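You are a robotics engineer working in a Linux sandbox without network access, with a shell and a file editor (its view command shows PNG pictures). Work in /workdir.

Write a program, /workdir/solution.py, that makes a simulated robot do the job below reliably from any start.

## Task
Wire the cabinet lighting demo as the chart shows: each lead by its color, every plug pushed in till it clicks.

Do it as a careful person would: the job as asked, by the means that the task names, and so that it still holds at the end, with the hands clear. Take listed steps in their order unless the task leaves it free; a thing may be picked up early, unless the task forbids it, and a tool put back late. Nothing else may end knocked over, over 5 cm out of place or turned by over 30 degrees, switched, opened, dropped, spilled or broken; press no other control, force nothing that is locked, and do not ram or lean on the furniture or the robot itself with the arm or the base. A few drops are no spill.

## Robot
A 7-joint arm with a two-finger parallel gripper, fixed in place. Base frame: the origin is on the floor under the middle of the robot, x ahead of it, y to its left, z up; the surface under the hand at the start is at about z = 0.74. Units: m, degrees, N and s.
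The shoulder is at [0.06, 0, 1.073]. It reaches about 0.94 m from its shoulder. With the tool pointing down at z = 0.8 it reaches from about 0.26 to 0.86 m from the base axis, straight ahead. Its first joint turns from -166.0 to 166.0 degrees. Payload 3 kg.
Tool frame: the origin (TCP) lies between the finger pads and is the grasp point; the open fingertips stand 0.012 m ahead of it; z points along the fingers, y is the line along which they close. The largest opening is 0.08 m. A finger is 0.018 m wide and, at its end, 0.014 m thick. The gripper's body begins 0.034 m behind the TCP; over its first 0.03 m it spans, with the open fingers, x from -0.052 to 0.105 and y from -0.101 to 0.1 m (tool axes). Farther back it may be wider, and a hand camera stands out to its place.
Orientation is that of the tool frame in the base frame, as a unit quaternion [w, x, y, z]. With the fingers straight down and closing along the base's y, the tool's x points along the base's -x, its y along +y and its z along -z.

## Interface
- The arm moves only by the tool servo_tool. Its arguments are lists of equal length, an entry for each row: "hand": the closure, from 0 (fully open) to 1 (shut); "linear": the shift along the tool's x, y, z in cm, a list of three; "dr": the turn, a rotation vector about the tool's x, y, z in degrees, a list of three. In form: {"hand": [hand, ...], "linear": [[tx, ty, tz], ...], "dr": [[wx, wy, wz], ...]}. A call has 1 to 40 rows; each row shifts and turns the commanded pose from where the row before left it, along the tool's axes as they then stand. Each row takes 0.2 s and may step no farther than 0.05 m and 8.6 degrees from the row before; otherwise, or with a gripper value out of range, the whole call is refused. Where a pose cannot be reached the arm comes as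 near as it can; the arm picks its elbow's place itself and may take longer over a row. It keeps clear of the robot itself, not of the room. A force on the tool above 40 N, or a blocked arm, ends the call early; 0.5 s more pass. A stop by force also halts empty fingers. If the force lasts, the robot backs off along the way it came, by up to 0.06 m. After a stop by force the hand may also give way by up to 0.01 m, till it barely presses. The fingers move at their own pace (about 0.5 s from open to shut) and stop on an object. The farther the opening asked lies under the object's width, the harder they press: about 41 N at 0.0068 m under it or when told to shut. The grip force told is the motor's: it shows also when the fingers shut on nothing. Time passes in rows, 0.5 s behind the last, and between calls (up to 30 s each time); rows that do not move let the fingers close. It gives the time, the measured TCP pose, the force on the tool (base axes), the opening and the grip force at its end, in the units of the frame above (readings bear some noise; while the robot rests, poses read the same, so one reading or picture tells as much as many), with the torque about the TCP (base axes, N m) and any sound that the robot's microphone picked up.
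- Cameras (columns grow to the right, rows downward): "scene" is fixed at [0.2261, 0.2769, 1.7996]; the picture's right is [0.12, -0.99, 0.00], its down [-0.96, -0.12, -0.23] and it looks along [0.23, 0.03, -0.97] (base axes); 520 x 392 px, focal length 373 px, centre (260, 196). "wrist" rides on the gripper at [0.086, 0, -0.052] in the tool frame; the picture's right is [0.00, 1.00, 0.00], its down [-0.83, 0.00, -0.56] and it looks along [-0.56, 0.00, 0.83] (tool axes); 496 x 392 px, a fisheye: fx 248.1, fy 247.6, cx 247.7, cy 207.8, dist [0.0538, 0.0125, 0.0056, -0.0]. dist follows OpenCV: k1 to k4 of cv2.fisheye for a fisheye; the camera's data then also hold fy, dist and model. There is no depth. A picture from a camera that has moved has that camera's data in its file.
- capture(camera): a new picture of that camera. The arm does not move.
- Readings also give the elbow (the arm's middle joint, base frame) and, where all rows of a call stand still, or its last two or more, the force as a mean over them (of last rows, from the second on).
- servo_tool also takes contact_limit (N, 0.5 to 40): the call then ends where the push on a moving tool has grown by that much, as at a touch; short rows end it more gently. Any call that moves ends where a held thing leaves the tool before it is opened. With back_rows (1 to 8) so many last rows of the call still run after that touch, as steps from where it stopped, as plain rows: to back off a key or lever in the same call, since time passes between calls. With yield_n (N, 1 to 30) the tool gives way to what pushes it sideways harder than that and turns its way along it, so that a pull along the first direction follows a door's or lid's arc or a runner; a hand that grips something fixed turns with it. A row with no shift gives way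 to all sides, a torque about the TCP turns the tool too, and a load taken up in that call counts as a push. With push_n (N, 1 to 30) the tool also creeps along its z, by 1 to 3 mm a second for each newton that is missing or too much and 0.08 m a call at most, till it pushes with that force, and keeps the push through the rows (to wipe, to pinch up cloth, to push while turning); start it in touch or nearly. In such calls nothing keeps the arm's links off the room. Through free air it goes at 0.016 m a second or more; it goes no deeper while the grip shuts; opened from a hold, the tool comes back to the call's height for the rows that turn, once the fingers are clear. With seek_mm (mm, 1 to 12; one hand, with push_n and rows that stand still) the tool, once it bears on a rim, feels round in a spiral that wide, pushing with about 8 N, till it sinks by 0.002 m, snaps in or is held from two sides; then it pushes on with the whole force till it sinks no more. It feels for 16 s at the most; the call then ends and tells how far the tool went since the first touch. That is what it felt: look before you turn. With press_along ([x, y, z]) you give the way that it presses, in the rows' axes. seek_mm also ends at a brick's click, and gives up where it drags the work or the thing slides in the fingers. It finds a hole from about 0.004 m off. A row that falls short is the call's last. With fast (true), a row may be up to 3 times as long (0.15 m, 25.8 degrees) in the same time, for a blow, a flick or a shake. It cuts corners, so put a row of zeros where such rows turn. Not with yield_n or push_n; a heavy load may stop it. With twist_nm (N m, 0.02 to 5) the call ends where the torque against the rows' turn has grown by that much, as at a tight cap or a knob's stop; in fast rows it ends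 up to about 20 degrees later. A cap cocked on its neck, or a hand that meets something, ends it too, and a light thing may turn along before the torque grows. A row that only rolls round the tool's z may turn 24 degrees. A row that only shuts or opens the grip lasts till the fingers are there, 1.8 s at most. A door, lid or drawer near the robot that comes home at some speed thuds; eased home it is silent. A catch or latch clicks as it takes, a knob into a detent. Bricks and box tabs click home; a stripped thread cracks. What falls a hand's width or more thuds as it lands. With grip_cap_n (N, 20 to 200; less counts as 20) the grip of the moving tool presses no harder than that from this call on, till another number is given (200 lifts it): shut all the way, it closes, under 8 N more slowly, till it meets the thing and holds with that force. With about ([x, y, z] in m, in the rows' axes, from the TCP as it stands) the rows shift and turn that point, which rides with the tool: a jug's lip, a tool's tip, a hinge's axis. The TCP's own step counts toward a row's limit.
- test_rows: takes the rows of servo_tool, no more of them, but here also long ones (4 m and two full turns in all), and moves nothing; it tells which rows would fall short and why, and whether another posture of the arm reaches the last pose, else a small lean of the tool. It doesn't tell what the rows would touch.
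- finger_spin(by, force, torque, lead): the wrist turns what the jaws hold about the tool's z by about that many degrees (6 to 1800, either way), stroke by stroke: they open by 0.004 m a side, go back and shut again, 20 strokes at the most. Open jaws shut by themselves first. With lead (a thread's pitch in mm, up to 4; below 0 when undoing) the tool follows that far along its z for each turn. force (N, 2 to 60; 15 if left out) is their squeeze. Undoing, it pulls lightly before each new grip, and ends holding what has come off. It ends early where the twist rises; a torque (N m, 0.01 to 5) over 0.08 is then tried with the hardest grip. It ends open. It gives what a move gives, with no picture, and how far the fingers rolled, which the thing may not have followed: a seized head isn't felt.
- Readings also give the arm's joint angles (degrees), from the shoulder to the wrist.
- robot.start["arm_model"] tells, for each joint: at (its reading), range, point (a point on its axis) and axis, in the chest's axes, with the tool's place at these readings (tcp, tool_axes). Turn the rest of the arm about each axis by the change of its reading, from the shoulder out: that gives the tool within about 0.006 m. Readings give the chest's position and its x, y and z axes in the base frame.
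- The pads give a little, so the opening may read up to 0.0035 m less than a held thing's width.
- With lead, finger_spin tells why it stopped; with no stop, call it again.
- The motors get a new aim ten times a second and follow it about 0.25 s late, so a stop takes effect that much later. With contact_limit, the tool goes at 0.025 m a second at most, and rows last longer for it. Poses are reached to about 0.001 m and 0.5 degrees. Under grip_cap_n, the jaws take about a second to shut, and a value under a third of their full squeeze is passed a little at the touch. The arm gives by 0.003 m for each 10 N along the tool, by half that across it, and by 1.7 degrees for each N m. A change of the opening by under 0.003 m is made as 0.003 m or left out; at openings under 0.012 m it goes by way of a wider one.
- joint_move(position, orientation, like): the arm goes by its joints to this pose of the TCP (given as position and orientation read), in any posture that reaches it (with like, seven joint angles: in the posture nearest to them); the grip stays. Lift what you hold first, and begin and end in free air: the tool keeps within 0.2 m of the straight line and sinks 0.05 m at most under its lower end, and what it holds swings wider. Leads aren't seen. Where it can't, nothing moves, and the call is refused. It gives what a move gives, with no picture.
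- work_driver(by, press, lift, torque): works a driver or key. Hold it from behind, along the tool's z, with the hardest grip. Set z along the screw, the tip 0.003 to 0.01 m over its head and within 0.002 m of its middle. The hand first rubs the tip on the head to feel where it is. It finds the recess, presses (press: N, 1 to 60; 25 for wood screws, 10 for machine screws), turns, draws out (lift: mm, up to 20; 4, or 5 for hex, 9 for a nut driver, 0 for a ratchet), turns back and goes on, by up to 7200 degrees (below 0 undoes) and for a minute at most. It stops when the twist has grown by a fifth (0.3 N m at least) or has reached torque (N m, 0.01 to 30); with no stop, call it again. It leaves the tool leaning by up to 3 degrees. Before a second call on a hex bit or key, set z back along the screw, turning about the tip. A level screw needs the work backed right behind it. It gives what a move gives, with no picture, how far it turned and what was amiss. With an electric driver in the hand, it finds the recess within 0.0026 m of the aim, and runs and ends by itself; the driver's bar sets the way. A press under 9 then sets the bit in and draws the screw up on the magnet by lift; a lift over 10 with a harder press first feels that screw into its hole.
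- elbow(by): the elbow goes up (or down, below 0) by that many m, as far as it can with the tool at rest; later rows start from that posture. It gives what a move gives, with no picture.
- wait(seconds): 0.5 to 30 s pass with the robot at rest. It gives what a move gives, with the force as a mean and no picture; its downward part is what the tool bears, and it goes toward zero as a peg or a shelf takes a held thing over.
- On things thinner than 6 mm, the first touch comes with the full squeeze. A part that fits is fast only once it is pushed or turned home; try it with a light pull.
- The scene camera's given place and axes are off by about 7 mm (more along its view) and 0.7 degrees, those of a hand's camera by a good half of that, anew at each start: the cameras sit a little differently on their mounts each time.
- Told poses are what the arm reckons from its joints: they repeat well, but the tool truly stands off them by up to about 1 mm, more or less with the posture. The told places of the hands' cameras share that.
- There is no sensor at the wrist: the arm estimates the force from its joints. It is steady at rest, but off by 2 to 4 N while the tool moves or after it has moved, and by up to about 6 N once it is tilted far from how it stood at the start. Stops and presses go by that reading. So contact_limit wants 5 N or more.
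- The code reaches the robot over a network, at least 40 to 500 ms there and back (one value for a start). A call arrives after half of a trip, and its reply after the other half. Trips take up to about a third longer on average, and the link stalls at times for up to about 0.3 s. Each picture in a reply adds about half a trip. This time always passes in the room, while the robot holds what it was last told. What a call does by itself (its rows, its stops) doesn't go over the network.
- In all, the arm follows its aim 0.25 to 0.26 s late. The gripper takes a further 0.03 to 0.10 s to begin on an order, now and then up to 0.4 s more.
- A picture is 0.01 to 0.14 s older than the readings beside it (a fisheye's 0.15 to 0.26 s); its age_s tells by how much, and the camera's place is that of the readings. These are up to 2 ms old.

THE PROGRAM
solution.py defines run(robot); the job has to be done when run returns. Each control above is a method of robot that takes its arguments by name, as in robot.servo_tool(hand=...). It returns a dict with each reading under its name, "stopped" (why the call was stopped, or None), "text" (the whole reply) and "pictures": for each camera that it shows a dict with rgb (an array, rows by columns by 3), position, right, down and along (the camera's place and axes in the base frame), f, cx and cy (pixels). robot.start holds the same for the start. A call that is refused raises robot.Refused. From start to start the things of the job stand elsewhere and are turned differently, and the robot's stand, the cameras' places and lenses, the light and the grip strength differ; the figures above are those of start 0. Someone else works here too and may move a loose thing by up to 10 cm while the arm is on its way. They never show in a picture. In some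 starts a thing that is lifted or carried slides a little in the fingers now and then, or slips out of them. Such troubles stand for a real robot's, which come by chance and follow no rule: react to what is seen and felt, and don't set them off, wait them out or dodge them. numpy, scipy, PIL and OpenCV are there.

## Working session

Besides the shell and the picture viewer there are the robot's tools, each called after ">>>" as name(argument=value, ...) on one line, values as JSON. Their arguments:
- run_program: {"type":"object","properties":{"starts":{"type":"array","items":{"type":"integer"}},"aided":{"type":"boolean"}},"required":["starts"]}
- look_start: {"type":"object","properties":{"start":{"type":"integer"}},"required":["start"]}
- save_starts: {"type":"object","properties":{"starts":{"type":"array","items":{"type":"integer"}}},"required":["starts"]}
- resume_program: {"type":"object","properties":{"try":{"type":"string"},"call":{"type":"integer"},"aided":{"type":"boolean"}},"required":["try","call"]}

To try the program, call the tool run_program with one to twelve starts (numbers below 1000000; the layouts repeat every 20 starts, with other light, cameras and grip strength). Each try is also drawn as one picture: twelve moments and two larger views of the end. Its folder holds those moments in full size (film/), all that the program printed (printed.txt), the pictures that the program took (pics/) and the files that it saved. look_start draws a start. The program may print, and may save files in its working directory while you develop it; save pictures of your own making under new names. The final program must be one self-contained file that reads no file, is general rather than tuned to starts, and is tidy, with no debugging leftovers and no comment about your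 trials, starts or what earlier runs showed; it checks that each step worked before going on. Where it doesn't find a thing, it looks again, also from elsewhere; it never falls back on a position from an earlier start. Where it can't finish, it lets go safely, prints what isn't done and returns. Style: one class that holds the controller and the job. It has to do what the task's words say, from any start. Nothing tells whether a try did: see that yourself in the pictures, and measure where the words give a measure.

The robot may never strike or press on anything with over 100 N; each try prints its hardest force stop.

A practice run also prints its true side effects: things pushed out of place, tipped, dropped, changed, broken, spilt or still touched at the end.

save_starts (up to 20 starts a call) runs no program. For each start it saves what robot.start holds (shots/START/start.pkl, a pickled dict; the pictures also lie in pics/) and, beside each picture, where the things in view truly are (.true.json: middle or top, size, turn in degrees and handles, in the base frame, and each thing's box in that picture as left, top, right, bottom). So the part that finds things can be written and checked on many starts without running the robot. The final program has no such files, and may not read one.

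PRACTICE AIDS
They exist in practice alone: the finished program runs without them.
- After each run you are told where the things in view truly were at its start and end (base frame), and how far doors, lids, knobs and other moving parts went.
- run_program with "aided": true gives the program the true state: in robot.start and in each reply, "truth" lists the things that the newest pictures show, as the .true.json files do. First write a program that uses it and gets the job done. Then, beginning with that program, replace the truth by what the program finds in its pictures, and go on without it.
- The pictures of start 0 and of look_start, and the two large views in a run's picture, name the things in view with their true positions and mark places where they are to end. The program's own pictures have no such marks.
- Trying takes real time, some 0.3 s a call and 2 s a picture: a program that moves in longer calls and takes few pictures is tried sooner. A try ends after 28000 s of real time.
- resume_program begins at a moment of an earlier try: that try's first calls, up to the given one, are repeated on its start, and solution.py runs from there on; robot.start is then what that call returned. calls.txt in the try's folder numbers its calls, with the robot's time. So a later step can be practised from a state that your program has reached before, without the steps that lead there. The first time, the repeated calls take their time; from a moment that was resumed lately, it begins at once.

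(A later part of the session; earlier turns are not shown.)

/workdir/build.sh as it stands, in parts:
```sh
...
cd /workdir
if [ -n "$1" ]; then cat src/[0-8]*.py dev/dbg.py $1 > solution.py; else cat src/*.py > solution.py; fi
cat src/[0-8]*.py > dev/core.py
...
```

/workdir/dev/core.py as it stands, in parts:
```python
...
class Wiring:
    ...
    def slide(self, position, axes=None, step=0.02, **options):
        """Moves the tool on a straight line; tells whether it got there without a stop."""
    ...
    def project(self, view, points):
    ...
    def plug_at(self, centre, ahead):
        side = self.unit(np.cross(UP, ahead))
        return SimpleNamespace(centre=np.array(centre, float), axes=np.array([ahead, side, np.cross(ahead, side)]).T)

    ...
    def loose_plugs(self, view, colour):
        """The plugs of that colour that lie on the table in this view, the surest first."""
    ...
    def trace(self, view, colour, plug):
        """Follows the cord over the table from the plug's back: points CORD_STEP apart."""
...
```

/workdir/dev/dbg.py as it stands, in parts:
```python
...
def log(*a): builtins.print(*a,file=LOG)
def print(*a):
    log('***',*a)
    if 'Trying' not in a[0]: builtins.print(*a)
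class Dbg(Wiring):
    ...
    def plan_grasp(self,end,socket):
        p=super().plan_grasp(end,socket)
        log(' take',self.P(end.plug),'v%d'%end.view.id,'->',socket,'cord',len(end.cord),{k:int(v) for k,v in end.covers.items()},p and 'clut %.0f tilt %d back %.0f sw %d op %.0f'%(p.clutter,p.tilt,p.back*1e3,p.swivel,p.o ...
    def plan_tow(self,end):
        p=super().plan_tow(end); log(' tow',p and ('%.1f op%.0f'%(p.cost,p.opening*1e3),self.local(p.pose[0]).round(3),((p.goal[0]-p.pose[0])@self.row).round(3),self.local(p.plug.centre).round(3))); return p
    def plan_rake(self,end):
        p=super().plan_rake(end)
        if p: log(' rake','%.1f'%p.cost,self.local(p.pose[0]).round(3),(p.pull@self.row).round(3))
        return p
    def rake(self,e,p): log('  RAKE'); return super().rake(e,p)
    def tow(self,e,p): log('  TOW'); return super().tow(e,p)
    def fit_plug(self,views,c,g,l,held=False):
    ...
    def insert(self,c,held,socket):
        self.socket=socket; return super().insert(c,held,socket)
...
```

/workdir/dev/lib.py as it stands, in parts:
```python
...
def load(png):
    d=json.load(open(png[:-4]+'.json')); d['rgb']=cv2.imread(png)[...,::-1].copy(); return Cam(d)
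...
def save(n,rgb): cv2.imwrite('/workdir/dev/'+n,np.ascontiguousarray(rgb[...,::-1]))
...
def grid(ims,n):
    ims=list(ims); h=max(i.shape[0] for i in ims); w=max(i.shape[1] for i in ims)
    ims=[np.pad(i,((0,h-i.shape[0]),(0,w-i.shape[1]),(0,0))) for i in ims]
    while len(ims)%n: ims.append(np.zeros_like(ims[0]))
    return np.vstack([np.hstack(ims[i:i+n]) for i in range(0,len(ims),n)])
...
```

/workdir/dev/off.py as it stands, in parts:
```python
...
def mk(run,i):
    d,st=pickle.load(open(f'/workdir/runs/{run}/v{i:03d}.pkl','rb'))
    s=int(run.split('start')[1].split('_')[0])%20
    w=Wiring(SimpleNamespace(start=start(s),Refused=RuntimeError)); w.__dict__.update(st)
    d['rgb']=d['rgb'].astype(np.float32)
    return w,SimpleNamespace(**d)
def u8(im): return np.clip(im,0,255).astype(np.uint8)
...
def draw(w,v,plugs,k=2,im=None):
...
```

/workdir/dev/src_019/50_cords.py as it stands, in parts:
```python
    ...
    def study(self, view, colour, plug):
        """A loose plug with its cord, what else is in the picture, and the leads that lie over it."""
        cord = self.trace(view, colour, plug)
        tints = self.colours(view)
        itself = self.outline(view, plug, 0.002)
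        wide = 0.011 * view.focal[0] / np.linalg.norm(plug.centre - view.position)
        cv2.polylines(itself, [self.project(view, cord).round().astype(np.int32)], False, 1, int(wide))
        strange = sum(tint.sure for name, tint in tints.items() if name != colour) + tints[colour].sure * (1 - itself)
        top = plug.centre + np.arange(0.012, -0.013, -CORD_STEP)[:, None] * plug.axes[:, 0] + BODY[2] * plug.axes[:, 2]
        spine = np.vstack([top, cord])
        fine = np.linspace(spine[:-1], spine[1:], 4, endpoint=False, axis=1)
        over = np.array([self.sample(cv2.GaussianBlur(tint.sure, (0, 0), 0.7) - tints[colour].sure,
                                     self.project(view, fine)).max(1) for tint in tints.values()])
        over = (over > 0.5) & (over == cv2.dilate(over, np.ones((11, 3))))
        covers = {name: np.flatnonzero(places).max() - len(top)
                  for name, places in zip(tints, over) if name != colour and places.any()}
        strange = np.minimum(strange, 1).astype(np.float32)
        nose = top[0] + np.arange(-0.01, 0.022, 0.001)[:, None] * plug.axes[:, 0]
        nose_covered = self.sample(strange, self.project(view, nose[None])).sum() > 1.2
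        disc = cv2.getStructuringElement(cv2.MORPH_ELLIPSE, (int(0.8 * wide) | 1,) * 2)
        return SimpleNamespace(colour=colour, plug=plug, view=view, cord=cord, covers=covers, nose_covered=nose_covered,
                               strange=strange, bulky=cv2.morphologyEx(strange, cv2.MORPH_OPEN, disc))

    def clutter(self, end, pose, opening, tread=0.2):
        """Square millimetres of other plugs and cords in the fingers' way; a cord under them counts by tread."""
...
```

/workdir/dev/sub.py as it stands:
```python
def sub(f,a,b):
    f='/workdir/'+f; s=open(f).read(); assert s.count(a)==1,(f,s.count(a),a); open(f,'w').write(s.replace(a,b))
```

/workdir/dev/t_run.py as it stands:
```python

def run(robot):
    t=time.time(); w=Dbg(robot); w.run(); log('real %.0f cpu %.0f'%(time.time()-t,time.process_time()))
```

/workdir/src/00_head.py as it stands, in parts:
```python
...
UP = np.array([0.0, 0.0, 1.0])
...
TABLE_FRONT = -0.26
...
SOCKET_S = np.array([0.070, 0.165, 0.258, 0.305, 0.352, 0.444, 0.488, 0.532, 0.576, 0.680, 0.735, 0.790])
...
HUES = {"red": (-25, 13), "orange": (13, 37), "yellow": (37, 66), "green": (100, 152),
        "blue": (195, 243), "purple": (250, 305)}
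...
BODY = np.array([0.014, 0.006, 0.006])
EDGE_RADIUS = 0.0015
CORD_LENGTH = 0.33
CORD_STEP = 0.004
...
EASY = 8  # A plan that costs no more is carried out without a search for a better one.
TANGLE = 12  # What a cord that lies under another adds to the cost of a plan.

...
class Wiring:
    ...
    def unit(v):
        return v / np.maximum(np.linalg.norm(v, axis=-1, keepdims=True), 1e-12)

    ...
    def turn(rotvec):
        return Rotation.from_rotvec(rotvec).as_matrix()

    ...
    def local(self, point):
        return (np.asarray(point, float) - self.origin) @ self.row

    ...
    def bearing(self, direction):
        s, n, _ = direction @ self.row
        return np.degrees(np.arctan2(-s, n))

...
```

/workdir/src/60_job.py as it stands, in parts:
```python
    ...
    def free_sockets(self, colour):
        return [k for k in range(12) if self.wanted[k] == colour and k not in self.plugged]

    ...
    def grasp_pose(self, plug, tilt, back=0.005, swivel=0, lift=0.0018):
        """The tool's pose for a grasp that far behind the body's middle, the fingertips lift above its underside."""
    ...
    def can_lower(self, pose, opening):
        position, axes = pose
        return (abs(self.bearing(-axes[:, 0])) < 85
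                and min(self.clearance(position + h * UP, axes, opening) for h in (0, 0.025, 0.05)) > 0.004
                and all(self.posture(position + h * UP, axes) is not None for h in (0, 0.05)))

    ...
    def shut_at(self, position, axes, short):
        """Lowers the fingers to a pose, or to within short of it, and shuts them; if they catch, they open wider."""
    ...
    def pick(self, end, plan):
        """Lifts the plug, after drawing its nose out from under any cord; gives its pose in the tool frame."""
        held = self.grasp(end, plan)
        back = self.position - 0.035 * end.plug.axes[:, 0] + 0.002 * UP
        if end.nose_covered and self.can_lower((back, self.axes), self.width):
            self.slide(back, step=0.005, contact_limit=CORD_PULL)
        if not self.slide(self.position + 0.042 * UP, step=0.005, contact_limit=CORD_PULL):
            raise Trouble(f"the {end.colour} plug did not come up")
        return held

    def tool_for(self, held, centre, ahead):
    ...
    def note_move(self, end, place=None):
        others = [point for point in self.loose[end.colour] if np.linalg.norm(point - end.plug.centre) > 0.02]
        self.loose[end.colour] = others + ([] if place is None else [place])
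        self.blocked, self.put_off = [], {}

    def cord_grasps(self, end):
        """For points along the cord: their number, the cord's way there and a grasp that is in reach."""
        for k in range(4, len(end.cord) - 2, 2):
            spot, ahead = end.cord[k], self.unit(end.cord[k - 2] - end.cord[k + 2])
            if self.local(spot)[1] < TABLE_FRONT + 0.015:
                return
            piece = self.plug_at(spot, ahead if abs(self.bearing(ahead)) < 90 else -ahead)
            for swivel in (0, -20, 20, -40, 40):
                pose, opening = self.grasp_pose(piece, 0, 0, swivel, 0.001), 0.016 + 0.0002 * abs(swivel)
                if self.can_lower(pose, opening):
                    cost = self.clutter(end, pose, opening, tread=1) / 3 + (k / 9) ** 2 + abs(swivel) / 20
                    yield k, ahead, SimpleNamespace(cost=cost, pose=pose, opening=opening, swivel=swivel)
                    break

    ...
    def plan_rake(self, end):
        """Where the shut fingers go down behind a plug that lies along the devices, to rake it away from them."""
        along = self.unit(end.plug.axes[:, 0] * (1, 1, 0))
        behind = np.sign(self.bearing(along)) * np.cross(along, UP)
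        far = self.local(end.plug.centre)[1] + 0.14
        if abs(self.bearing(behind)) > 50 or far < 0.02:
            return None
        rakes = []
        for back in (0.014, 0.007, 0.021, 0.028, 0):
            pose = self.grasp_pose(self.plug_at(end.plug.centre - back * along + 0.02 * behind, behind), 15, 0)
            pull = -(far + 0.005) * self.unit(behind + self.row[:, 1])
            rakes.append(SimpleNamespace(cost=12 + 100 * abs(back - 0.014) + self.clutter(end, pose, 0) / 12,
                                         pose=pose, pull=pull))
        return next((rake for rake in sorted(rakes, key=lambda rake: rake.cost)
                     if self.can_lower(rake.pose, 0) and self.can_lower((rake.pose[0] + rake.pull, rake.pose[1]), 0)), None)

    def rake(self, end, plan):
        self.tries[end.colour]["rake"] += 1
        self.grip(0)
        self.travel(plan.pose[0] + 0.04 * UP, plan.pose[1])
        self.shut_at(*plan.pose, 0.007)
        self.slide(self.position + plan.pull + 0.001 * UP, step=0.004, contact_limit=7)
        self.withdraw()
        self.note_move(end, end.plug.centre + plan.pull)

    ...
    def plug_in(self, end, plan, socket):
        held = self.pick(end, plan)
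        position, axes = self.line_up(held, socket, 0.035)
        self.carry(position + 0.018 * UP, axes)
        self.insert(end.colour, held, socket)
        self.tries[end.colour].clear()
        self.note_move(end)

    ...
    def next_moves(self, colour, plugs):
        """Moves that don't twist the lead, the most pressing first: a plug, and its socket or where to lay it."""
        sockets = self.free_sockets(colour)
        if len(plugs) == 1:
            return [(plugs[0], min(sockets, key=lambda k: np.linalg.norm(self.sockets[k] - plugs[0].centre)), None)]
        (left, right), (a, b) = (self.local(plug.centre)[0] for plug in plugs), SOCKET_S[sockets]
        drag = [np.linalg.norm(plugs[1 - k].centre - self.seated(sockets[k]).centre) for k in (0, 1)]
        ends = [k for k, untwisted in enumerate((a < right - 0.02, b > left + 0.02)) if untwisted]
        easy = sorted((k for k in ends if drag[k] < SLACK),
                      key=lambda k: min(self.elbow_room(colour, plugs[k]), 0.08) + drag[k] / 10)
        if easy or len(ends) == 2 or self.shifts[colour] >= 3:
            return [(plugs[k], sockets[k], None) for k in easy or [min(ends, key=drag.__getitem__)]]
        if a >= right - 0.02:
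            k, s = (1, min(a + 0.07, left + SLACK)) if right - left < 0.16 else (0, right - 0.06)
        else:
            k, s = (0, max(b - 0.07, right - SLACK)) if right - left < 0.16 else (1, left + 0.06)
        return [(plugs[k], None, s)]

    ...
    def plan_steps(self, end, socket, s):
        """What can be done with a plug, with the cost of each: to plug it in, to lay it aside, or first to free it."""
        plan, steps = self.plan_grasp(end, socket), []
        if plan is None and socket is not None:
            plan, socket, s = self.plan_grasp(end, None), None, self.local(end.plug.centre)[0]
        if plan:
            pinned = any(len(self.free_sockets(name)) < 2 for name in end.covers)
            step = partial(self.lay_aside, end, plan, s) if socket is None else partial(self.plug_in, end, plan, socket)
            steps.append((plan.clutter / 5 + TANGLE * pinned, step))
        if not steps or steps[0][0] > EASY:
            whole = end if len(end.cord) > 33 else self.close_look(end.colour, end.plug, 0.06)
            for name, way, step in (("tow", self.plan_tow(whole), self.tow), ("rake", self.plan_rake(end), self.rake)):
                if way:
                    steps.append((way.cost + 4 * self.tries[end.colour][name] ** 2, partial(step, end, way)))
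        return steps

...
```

```bash
cd /workdir && python3 - <<'E'
import sys; sys.path.insert(0,'dev')
from sub import sub
J='src/60_job.py'
s=open(J).read()
a=s.index('    def plan_tow('); b=s.index('    def tow(')
s=s[:a]+'''    def snag(self, end, s):
        """How far behind the plug's nose its cord runs under a lead that it would wind round on its way to s, or 0."""
        low, high = sorted((self.local(end.plug.centre)[0], s))
        ends = [(self.wanted[k], SOCKET_S[k]) for k in self.plugged]
        ends += [(name, self.local(point)[0]) for name in HUES for point in self.loose[name]]
        return max((end.covers.get(name, 0) for name, place in ends if low - 0.01 < place < high + 0.01), default=0)

    def plan_tow(self, end, s):
        """Where to take the cord and how to pull it so that the plug comes to lie free; None if there is no way."""
        fixed = [self.sockets[k] - 0.035 * self.row[:, 1] for k in self.plugged if self.wanted[k] == end.colour]
        snag, tows = self.snag(end, s), []
        for (k, ahead, grasp), angle, far in product(self.cord_grasps(end), range(-60, 61, 20),
                                                     np.arange(0.03, 0.155, 0.015)):
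            pull, length = -far * self.turn(np.radians(angle) * UP) @ ahead, BODY[0] + (k + 1) * CORD_STEP
            taut = (end.cord[k] + pull - end.plug.centre) * (1, 1, 0)
            gone = np.linalg.norm(taut) - length
            plug = self.plug_at(end.plug.centre + gone * self.unit(taut), -self.unit(taut))
            slack = all(np.linalg.norm(end.cord[k] + pull - point) < CORD_LENGTH - length - 0.03 for point in fixed)
            if slack and gone > 0.025 and TABLE_FRONT + 0.035 < self.local(plug.centre)[1] < -0.06:
                under = snag - gone * (length > snag)
                cost = (grasp.cost + 20 * far + 100 * (far - gone) + abs(angle) / 40
                        + (under > 0) * min(6 + 250 * under, TANGLE) + (self.bearing(plug.axes[:, 0]) / 45) ** 2
                        + self.clutter(end, self.grasp_pose(plug, 15, back=0), 0.03) / 6)
                steer = self.turn(np.radians(angle - grasp.swivel) * (k < 10) * UP)
                tows.append(SimpleNamespace(cost=cost, pose=grasp.pose, opening=grasp.opening, plug=plug,
                                            goal=(grasp.pose[0] + pull + 0.003 * UP, steer @ grasp.pose[1])))
        return next((tow for tow in sorted(tows, key=lambda tow: tow.cost)
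                     if self.can_lower(tow.goal, tow.opening)
                     and any(self.can_lower(self.grasp_pose(tow.plug, 15, swivel=swivel), 0.04)
                             for swivel in (0, -25, 25))), None)

'''+s[b:]
open(J,'w').write(s)
sub(J,'''tread=1) / 3 + (k / 9) ** 2 + abs''','''tread=1) / 3 + 0.12 * k + abs''')
sub(J,'''        plan, steps = self.plan_grasp(end, socket), []
        if plan is None and socket is not None:
            plan, socket, s = self.plan_grasp(end, None), None, self.local(end.plug.centre)[0]
        if plan:
            pinned = any(len(self.free_sockets(name)) < 2 for name in end.covers)
            step = partial(self.lay_aside, end, plan, s) if socket is None else partial(self.plug_in, end, plan, socket)
            steps.append((plan.clutter / 5 + TANGLE * pinned, step))
''','''        plan, steps = self.plan_grasp(end, socket), []
        if plan is None and socket is not None:
            plan, socket, s = self.plan_grasp(end, None), None, self.local(end.plug.centre)[0]
        if plan:
            step = partial(self.lay_aside, end, plan, s) if socket is None else partial(self.plug_in, end, plan, socket)
            steps.append((plan.clutter / 5 + TANGLE * (self.snag(end, s) > 0), step))
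''')
sub(J,'''            for name, way, step in (("tow", self.plan_tow(whole), self.tow), ("rake", self.plan_rake(end), self.rake)):
                if way:
                    steps.append((way.cost + 4 * self.tries[end.colour][name] ** 2, partial(step, end, way)))
''','''            ways = {self.tow: self.plan_tow(whole, s), self.rake: None if plan and plan.clutter < 60 else self.plan_rake(end)}
            steps += [(way.cost + 4 * self.tries[end.colour][step.__name__] ** 2, partial(step, end, way))
                      for step, way in ways.items() if way]
''')
sub(J,'''            return [(plugs[0], min(sockets, key=lambda k: np.linalg.norm(self.sockets[k] - plugs[0].centre)), None)]
''','''            socket = min(sockets, key=lambda k: np.linalg.norm(self.sockets[k] - plugs[0].centre))
            return [(plugs[0], socket, SOCKET_S[socket])]
''')
sub(J,'''[(plugs[k], sockets[k], None) for k in easy''','''[(plugs[k], sockets[k], (a, b)[k]) for k in easy''')
sub(J,'''a plug, and its socket or where to lay it."""''','''a plug, its socket or None, and the s it goes to."""''')
sub(J,'''        self.tries[end.colour].clear()
        self.note_move(end)''','''        self.note_move(end)''')
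sub(J,'''plug did not come up")
''','''plug did not come up")
        self.tries[end.colour].clear()
''')
sub(J,'''+ 0.02 * behind, behind), 15, 0)''','''+ 0.02 * behind, behind), 15, 0, 0, 0.004)''')
sub(J,'''self.slide(self.position + plan.pull + 0.001 * UP, step=0.004, contact_limit=7)''','''self.slide(self.position + plan.pull + 0.001 * UP, step=0.003, contact_limit=5)''')
sub(J,'''self.shut_at(*plan.pose, 0.007)''','''self.shut_at(*plan.pose, 0.004)''')
sub('src/50_cords.py','''        covers = {name: np.flatnonzero(places).max() - len(top)
''','''        covers = {name: (np.flatnonzero(places).max() + 1) * CORD_STEP
''')
sub('src/50_cords.py','''what else is in the picture, and the leads that lie over it."""''','''what else is in the picture, and how far behind its nose leads lie over it."""''')
sub('src/00_head.py','''TANGLE = 12  # What a cord that lies under another adds to the cost of a plan.''','''TANGLE = 24  # What it adds to the cost of a plan if one lead gets wound round another.''')
s=open('dev/dbg.py').read()
s=s.replace("""def plan_tow(self,end):
        p=super().plan_tow(end); log(' tow',""","""def plan_tow(self,end,s):
        p=super().plan_tow(end,s); log(' tow snag %.3f'%self.snag(end,s),""")
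s=s.replace("{k:int(v) for k,v in end.covers.items()}","{k:int(v*1e3) for k,v in end.covers.items()}")
open('dev/dbg.py','w').write(s)
E
./build.sh dev/t_run.py; cd dev; cat > pl.py <<'E'
from off import *
import sys,time
ims=[]
for a in sys.argv[1:]:
    r,i,c=a.split(':'); w,v=mk(r,int(i)); c=next(n for n in HUES if n[0]==c)
    w.tries={n:Counter() for n in HUES}
    P=sorted(sorted(w.loose_plugs(v,c),key=lambda p:-p.fit-p.score)[:len(w.free_sockets(c))],key=lambda p:w.local(p.centre)[0])
    im=np.ascontiguousarray(u8(v.rgb))
    for plug,k,s in w.next_moves(c,P):
        e=w.study(v,c,plug); t=time.time()
        w.close_look=lambda *a:e
        S=w.plan_steps(e,k,s)
        print(a,w.local(plug.centre)[:2].round(3),k,round(s,3),e.covers,'snag %.3f'%w.snag(e,s),[(round(x,1),f.func.__name__) for x,f in S],'%.1fs'%(time.time()-t))
        px=lambda p:tuple(w.project(v,p*(1,1,0)+0.743*UP).round().astype(int).tolist())
        for x,f in S:
            p=f.args[1]
            if f.func.__name__=='tow': cv2.arrowedLine(im,px(p.pose[0]),px(p.goal[0]),(0,255,255),1); draw(w,v,[p.plug],1,im)
            if f.func.__name__=='rake': cv2.arrowedLine(im,px(p.pose[0]),px(p.pose[0]+p.pull),(255,0,255),1)
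    im=np.ascontiguousarray(im[::-1,::-1]); cv2.putText(im,a,(5,20),0,0.6,(0,255,255),2); ims.append(im)
save('g.png',grid(ims,3))
E
python3 pl.py 020_start117:16:b 020_start117:20:b 020_start117:25:b 020_start117:33:r 016_start57:25:r 021_start117:34:o 021_start117:40:g 021_start117:43:g 021_start117:47:g 021_start117:50:g 019_start77:59:b 019_start77:37:o
```

```text
020_start117:16:b [ 0.649 -0.149] 9 0.68 {'red': np.float64(0.148)} snag 0.000 [(np.float64(0.7), 'plug_in')] 0.1s
020_start117:16:b [ 0.571 -0.169] 8 0.576 {} snag 0.000 [(np.float64(0.0), 'plug_in')] 0.2s
020_start117:20:b [ 0.672 -0.138] 9 0.68 {'red': np.float64(0.14)} snag 0.000 [(np.float64(18.2), 'plug_in'), (np.float64(21.4), 'tow')] 0.4s
020_start117:25:b [ 0.673 -0.136] 9 0.68 {'red': np.float64(0.088)} snag 0.000 [(np.float64(21.8), 'plug_in'), (np.float64(10.9), 'tow')] 0.4s
020_start117:33:r [ 0.63  -0.078] 6 0.488 {'blue': np.float64(0.084)} snag 0.084 [(np.float64(24.2), 'plug_in'), (np.float64(51.9), 'tow')] 0.5s
016_start57:25:r [ 0.702 -0.122] 6 0.488 {'blue': np.float64(0.052000000000000005)} snag 0.052 [(np.float64(25.2), 'plug_in'), (np.float64(41.1), 'tow')] 0.5s
021_start117:34:o [ 0.398 -0.116] 5 0.444 {} snag 0.000 [(np.float64(16.6), 'plug_in'), (np.float64(11.2), 'tow')] 0.6s
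021_start117:40:g [ 0.411 -0.087] None 0.555 {'orange': np.float64(0.12)} snag 0.120 [(np.float64(24.0), 'lay_aside'), (np.float64(6.0), 'tow')] 0.8s
021_start117:43:g [ 0.357 -0.066] None 0.486 {'orange': np.float64(0.012)} snag 0.012 [(np.float64(51.2), 'lay_aside'), (np.float64(3.8), 'tow')] 0.9s
021_start117:47:g [ 0.521 -0.08 ] None 0.602 {'orange': np.float64(0.132)} snag 0.000 [(np.float64(0.5), 'lay_aside')] 0.1s
021_start117:50:g [ 0.509 -0.189] 7 0.532 {'orange': np.float64(0.06)} snag 0.000 [(np.float64(49.4), 'tow')] 1.5s
019_start77:59:b [ 0.477 -0.08 ] 9 0.68 {'red': np.float64(0.14400000000000002), 'orange': np.float64(0.12), 'green': np.float64(0.132)} snag 0.144 [(np.float64(112.0), 'tow'), (np.float64(14.8), 'rake')] 1.1s
019_start77:37:o [ 0.509 -0.099] 5 0.444 {'green': np.float64(0.096)} snag 0.000 [(np.float64(31.6), 'plug_in'), (np.float64(60.0), 'tow'), (np.float64(17.5), 'rake')] 0.9s
019_start77:37:o [ 0.405 -0.146] 4 0.352 {} snag 0.000 [(np.float64(0.0), 'plug_in')] 0.2s
```

View /workdir/dev/g.png

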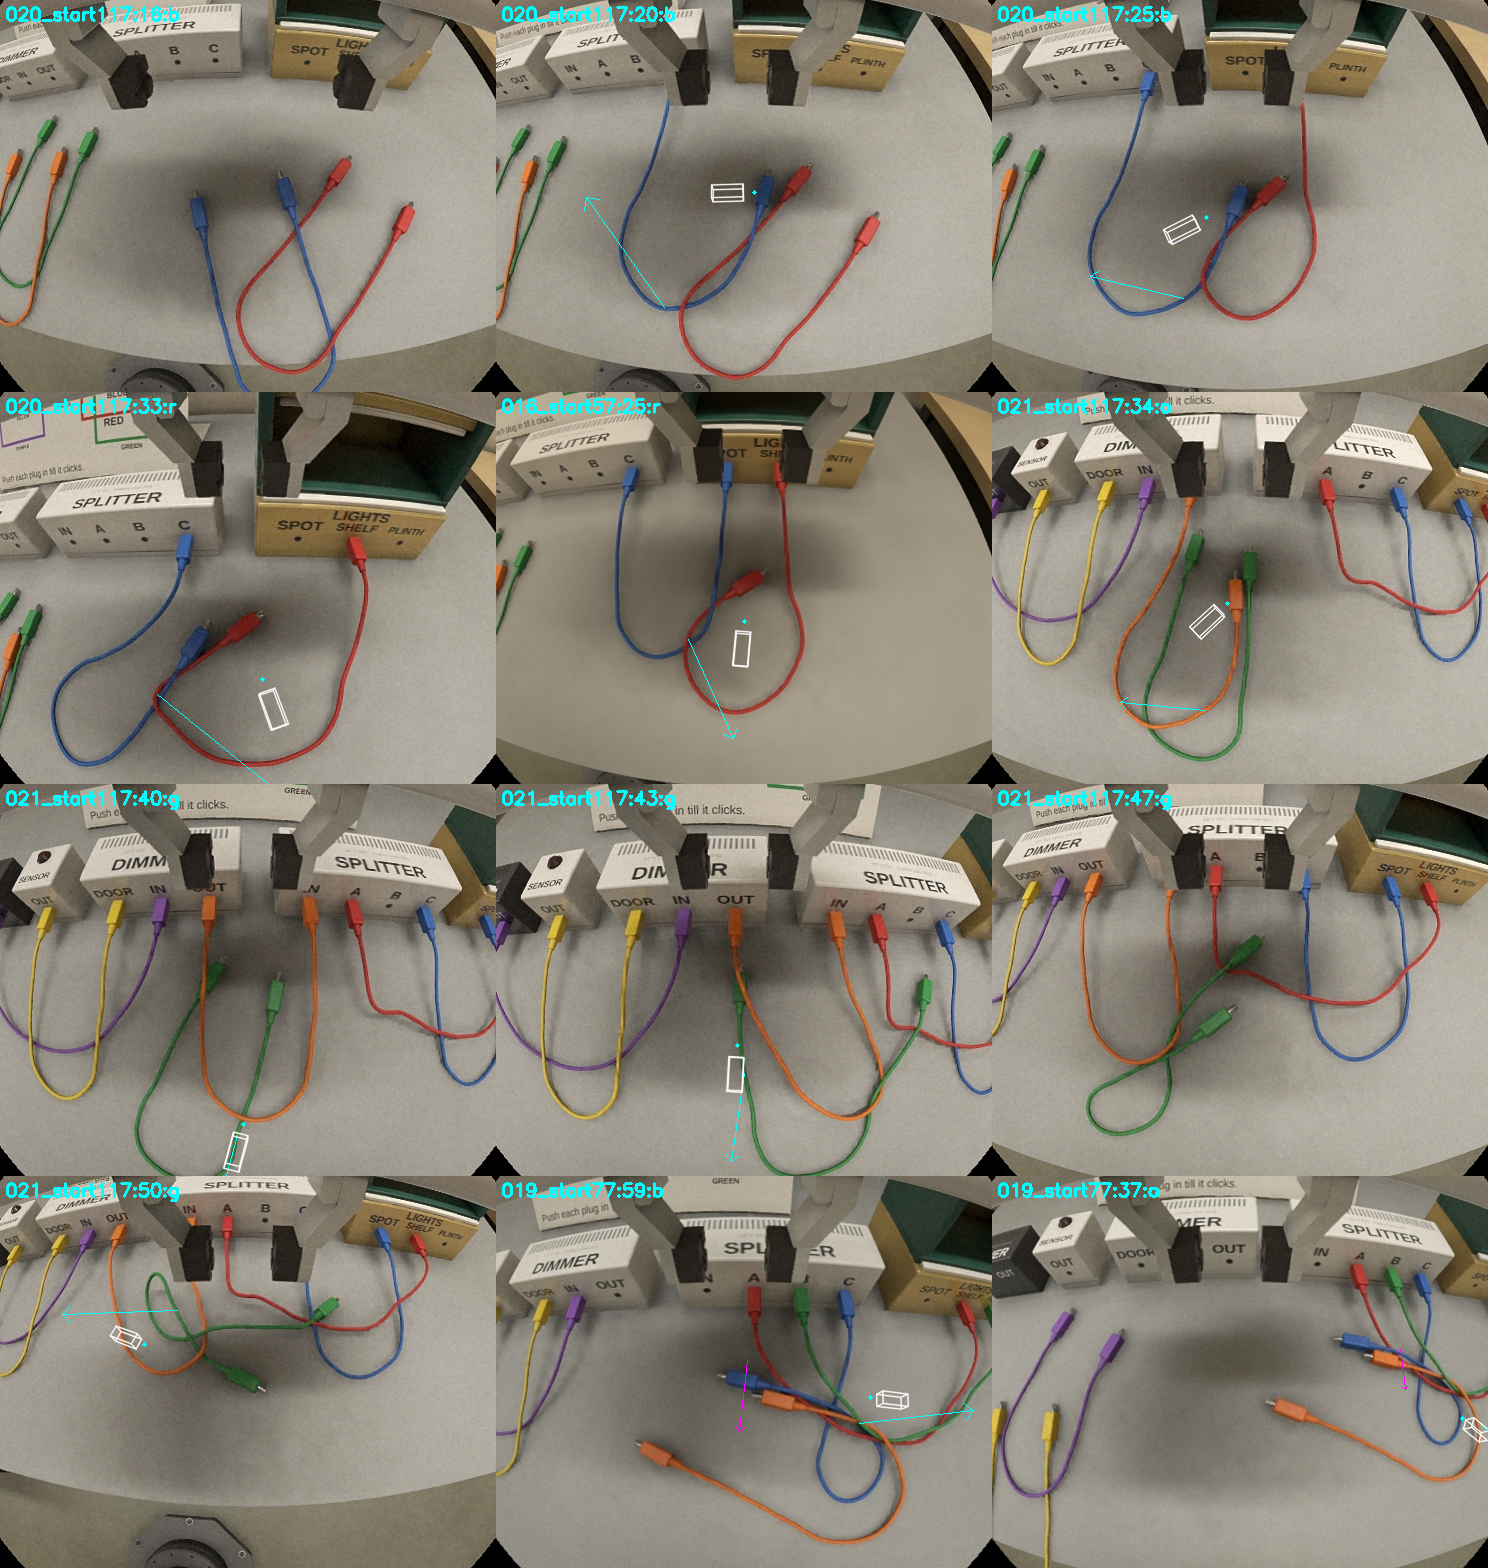

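```bash
cd /workdir/dev; cat > ln.py <<'E'
from off import *
import re,glob
for r,i,c in [('020_start117',16,'red'),('020_start117',20,'red'),('021_start117',30,'green'),('021_start117',36,'green'),('021_start117',45,'green'),('021_start117',6,'orange'),('020_start117',41,'green'),('019_start77',37,'purple')]:
    w,v=mk(r,i); P=sorted(w.loose_plugs(v,c),key=lambda p:-p.fit-p.score)[:2]
    if len(P)<2: continue
    A,B=(w.trace(v,c,p) for p in P)
    D=np.linalg.norm(A[:,None]-B,axis=-1); i,j=np.unravel_index(D.argmin(),D.shape)
    print(r,c,len(A),len(B),i,j,D.min().round(3),'centre to centre',round((i+j+2)*CORD_STEP+D.min()+2*BODY[0],3))
E
python3 ln.py; python3 - <<'E'
import json
for t in json.load(open('/workdir/shots/1/pics/000_scene.true.json'))['things']:
    if 'lead' in t['name']: print(t)
E
```

```text
020_start117 red 40 40 39 39 0.054 centre to centre 0.402
020_start117 red 40 40 39 39 0.054 centre to centre 0.402
021_start117 green 40 40 39 39 0.055 centre to centre 0.403
021_start117 green 40 40 39 39 0.055 centre to centre 0.403
021_start117 green 40 40 39 39 0.056 centre to centre 0.404
021_start117 orange 40 40 39 39 0.049 centre to centre 0.397
020_start117 green 40 40 39 39 0.054 centre to centre 0.402
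019_start77 purple 40 40 39 39 0.051 centre to centre 0.399
{'name': 'purple lead', 'centre': [0.226, 0.387, 0.743], 'corners': [[0.168, 0.358, 0.742], [0.209, 0.323, 0.742], [0.313, 0.429, 0.746], [0.252, 0.48, 0.746]], 'top_z': 0.746, 'box': [167, 182, 226, 213]}
{'name': 'yellow lead', 'centre': [0.144, 0.545, 0.743], 'corners': [[0.113, 0.486, 0.742], [0.238, 0.567, 0.746], [0.189, 0.631, 0.746], [0.081, 0.53, 0.742]], 'top_z': 0.746, 'box': [160, 154, 215, 177]}
{'name': 'orange lead', 'centre': [0.376, 0.298, 0.743], 'corners': [[0.315, 0.276, 0.742], [0.352, 0.237, 0.742], [0.467, 0.33, 0.746], [0.412, 0.388, 0.746]], 'top_z': 0.746, 'box': [209, 208, 273, 241]}
{'name': 'red lead', 'centre': [0.655, 0.051, 0.743], 'corners': [[0.623, -0.008, 0.742], [0.75, 0.065, 0.746], [0.707, 0.132, 0.746], [0.592, 0.049, 0.742]], 'top_z': 0.746, 'box': [299, 292, 378, 336]}
{'name': 'green lead', 'centre': [0.464, 0.224, 0.743], 'corners': [[0.402, 0.203, 0.742], [0.447, 0.16, 0.742], [0.554, 0.26, 0.746], [0.495, 0.315, 0.746]], 'top_z': 0.746, 'box': [235, 228, 301, 267]}
{'name': 'blue lead', 'centre': [0.431, 0.099, 0.742], 'corners': [[0.384, 0.059, 0.737], [0.524, 0.073, 0.746], [0.512, 0.152, 0.746], [0.364, 0.114, 0.74]], 'top_z': 0.746, 'box': [204, 269, 275, 297]}
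```

```bash
cd /workdir && python3 - <<'E'
import sys; sys.path.insert(0,'dev')
from sub import sub
sub('src/00_head.py','CORD_LENGTH = 0.33','LEAD_LENGTH = 0.4')
sub('src/60_job.py','< CORD_LENGTH - length - 0.03 for','< LEAD_LENGTH - length - 0.06 for')
E
./build.sh dev/t_run.py; cd dev; python3 pl.py 020_start117:20:b 020_start117:25:b 020_start117:33:r 016_start57:25:r 021_start117:34:o 020_start117:41:b
```

```text
020_start117:20:b [ 0.672 -0.138] 9 0.68 {'red': np.float64(0.14)} snag 0.000 [(np.float64(18.2), 'plug_in'), (np.float64(14.4), 'tow')] 0.5s
020_start117:25:b [ 0.673 -0.136] 9 0.68 {'red': np.float64(0.088)} snag 0.000 [(np.float64(21.8), 'plug_in'), (np.float64(7.3), 'tow')] 0.5s
020_start117:33:r [ 0.63  -0.078] 6 0.488 {'blue': np.float64(0.084)} snag 0.084 [(np.float64(24.2), 'plug_in'), (np.float64(28.8), 'tow')] 0.6s
016_start57:25:r [ 0.702 -0.122] 6 0.488 {'blue': np.float64(0.052000000000000005)} snag 0.052 [(np.float64(25.2), 'plug_in'), (np.float64(20.5), 'tow')] 0.6s
021_start117:34:o [ 0.398 -0.116] 5 0.444 {} snag 0.000 [(np.float64(16.6), 'plug_in'), (np.float64(5.8), 'tow')] 0.6s
020_start117:41:b [ 0.455 -0.094] 9 0.68 {'red': np.float64(0.14)} snag 0.140 [(np.float64(11.5), 'tow'), (np.float64(12.0), 'rake')] 0.9s
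```

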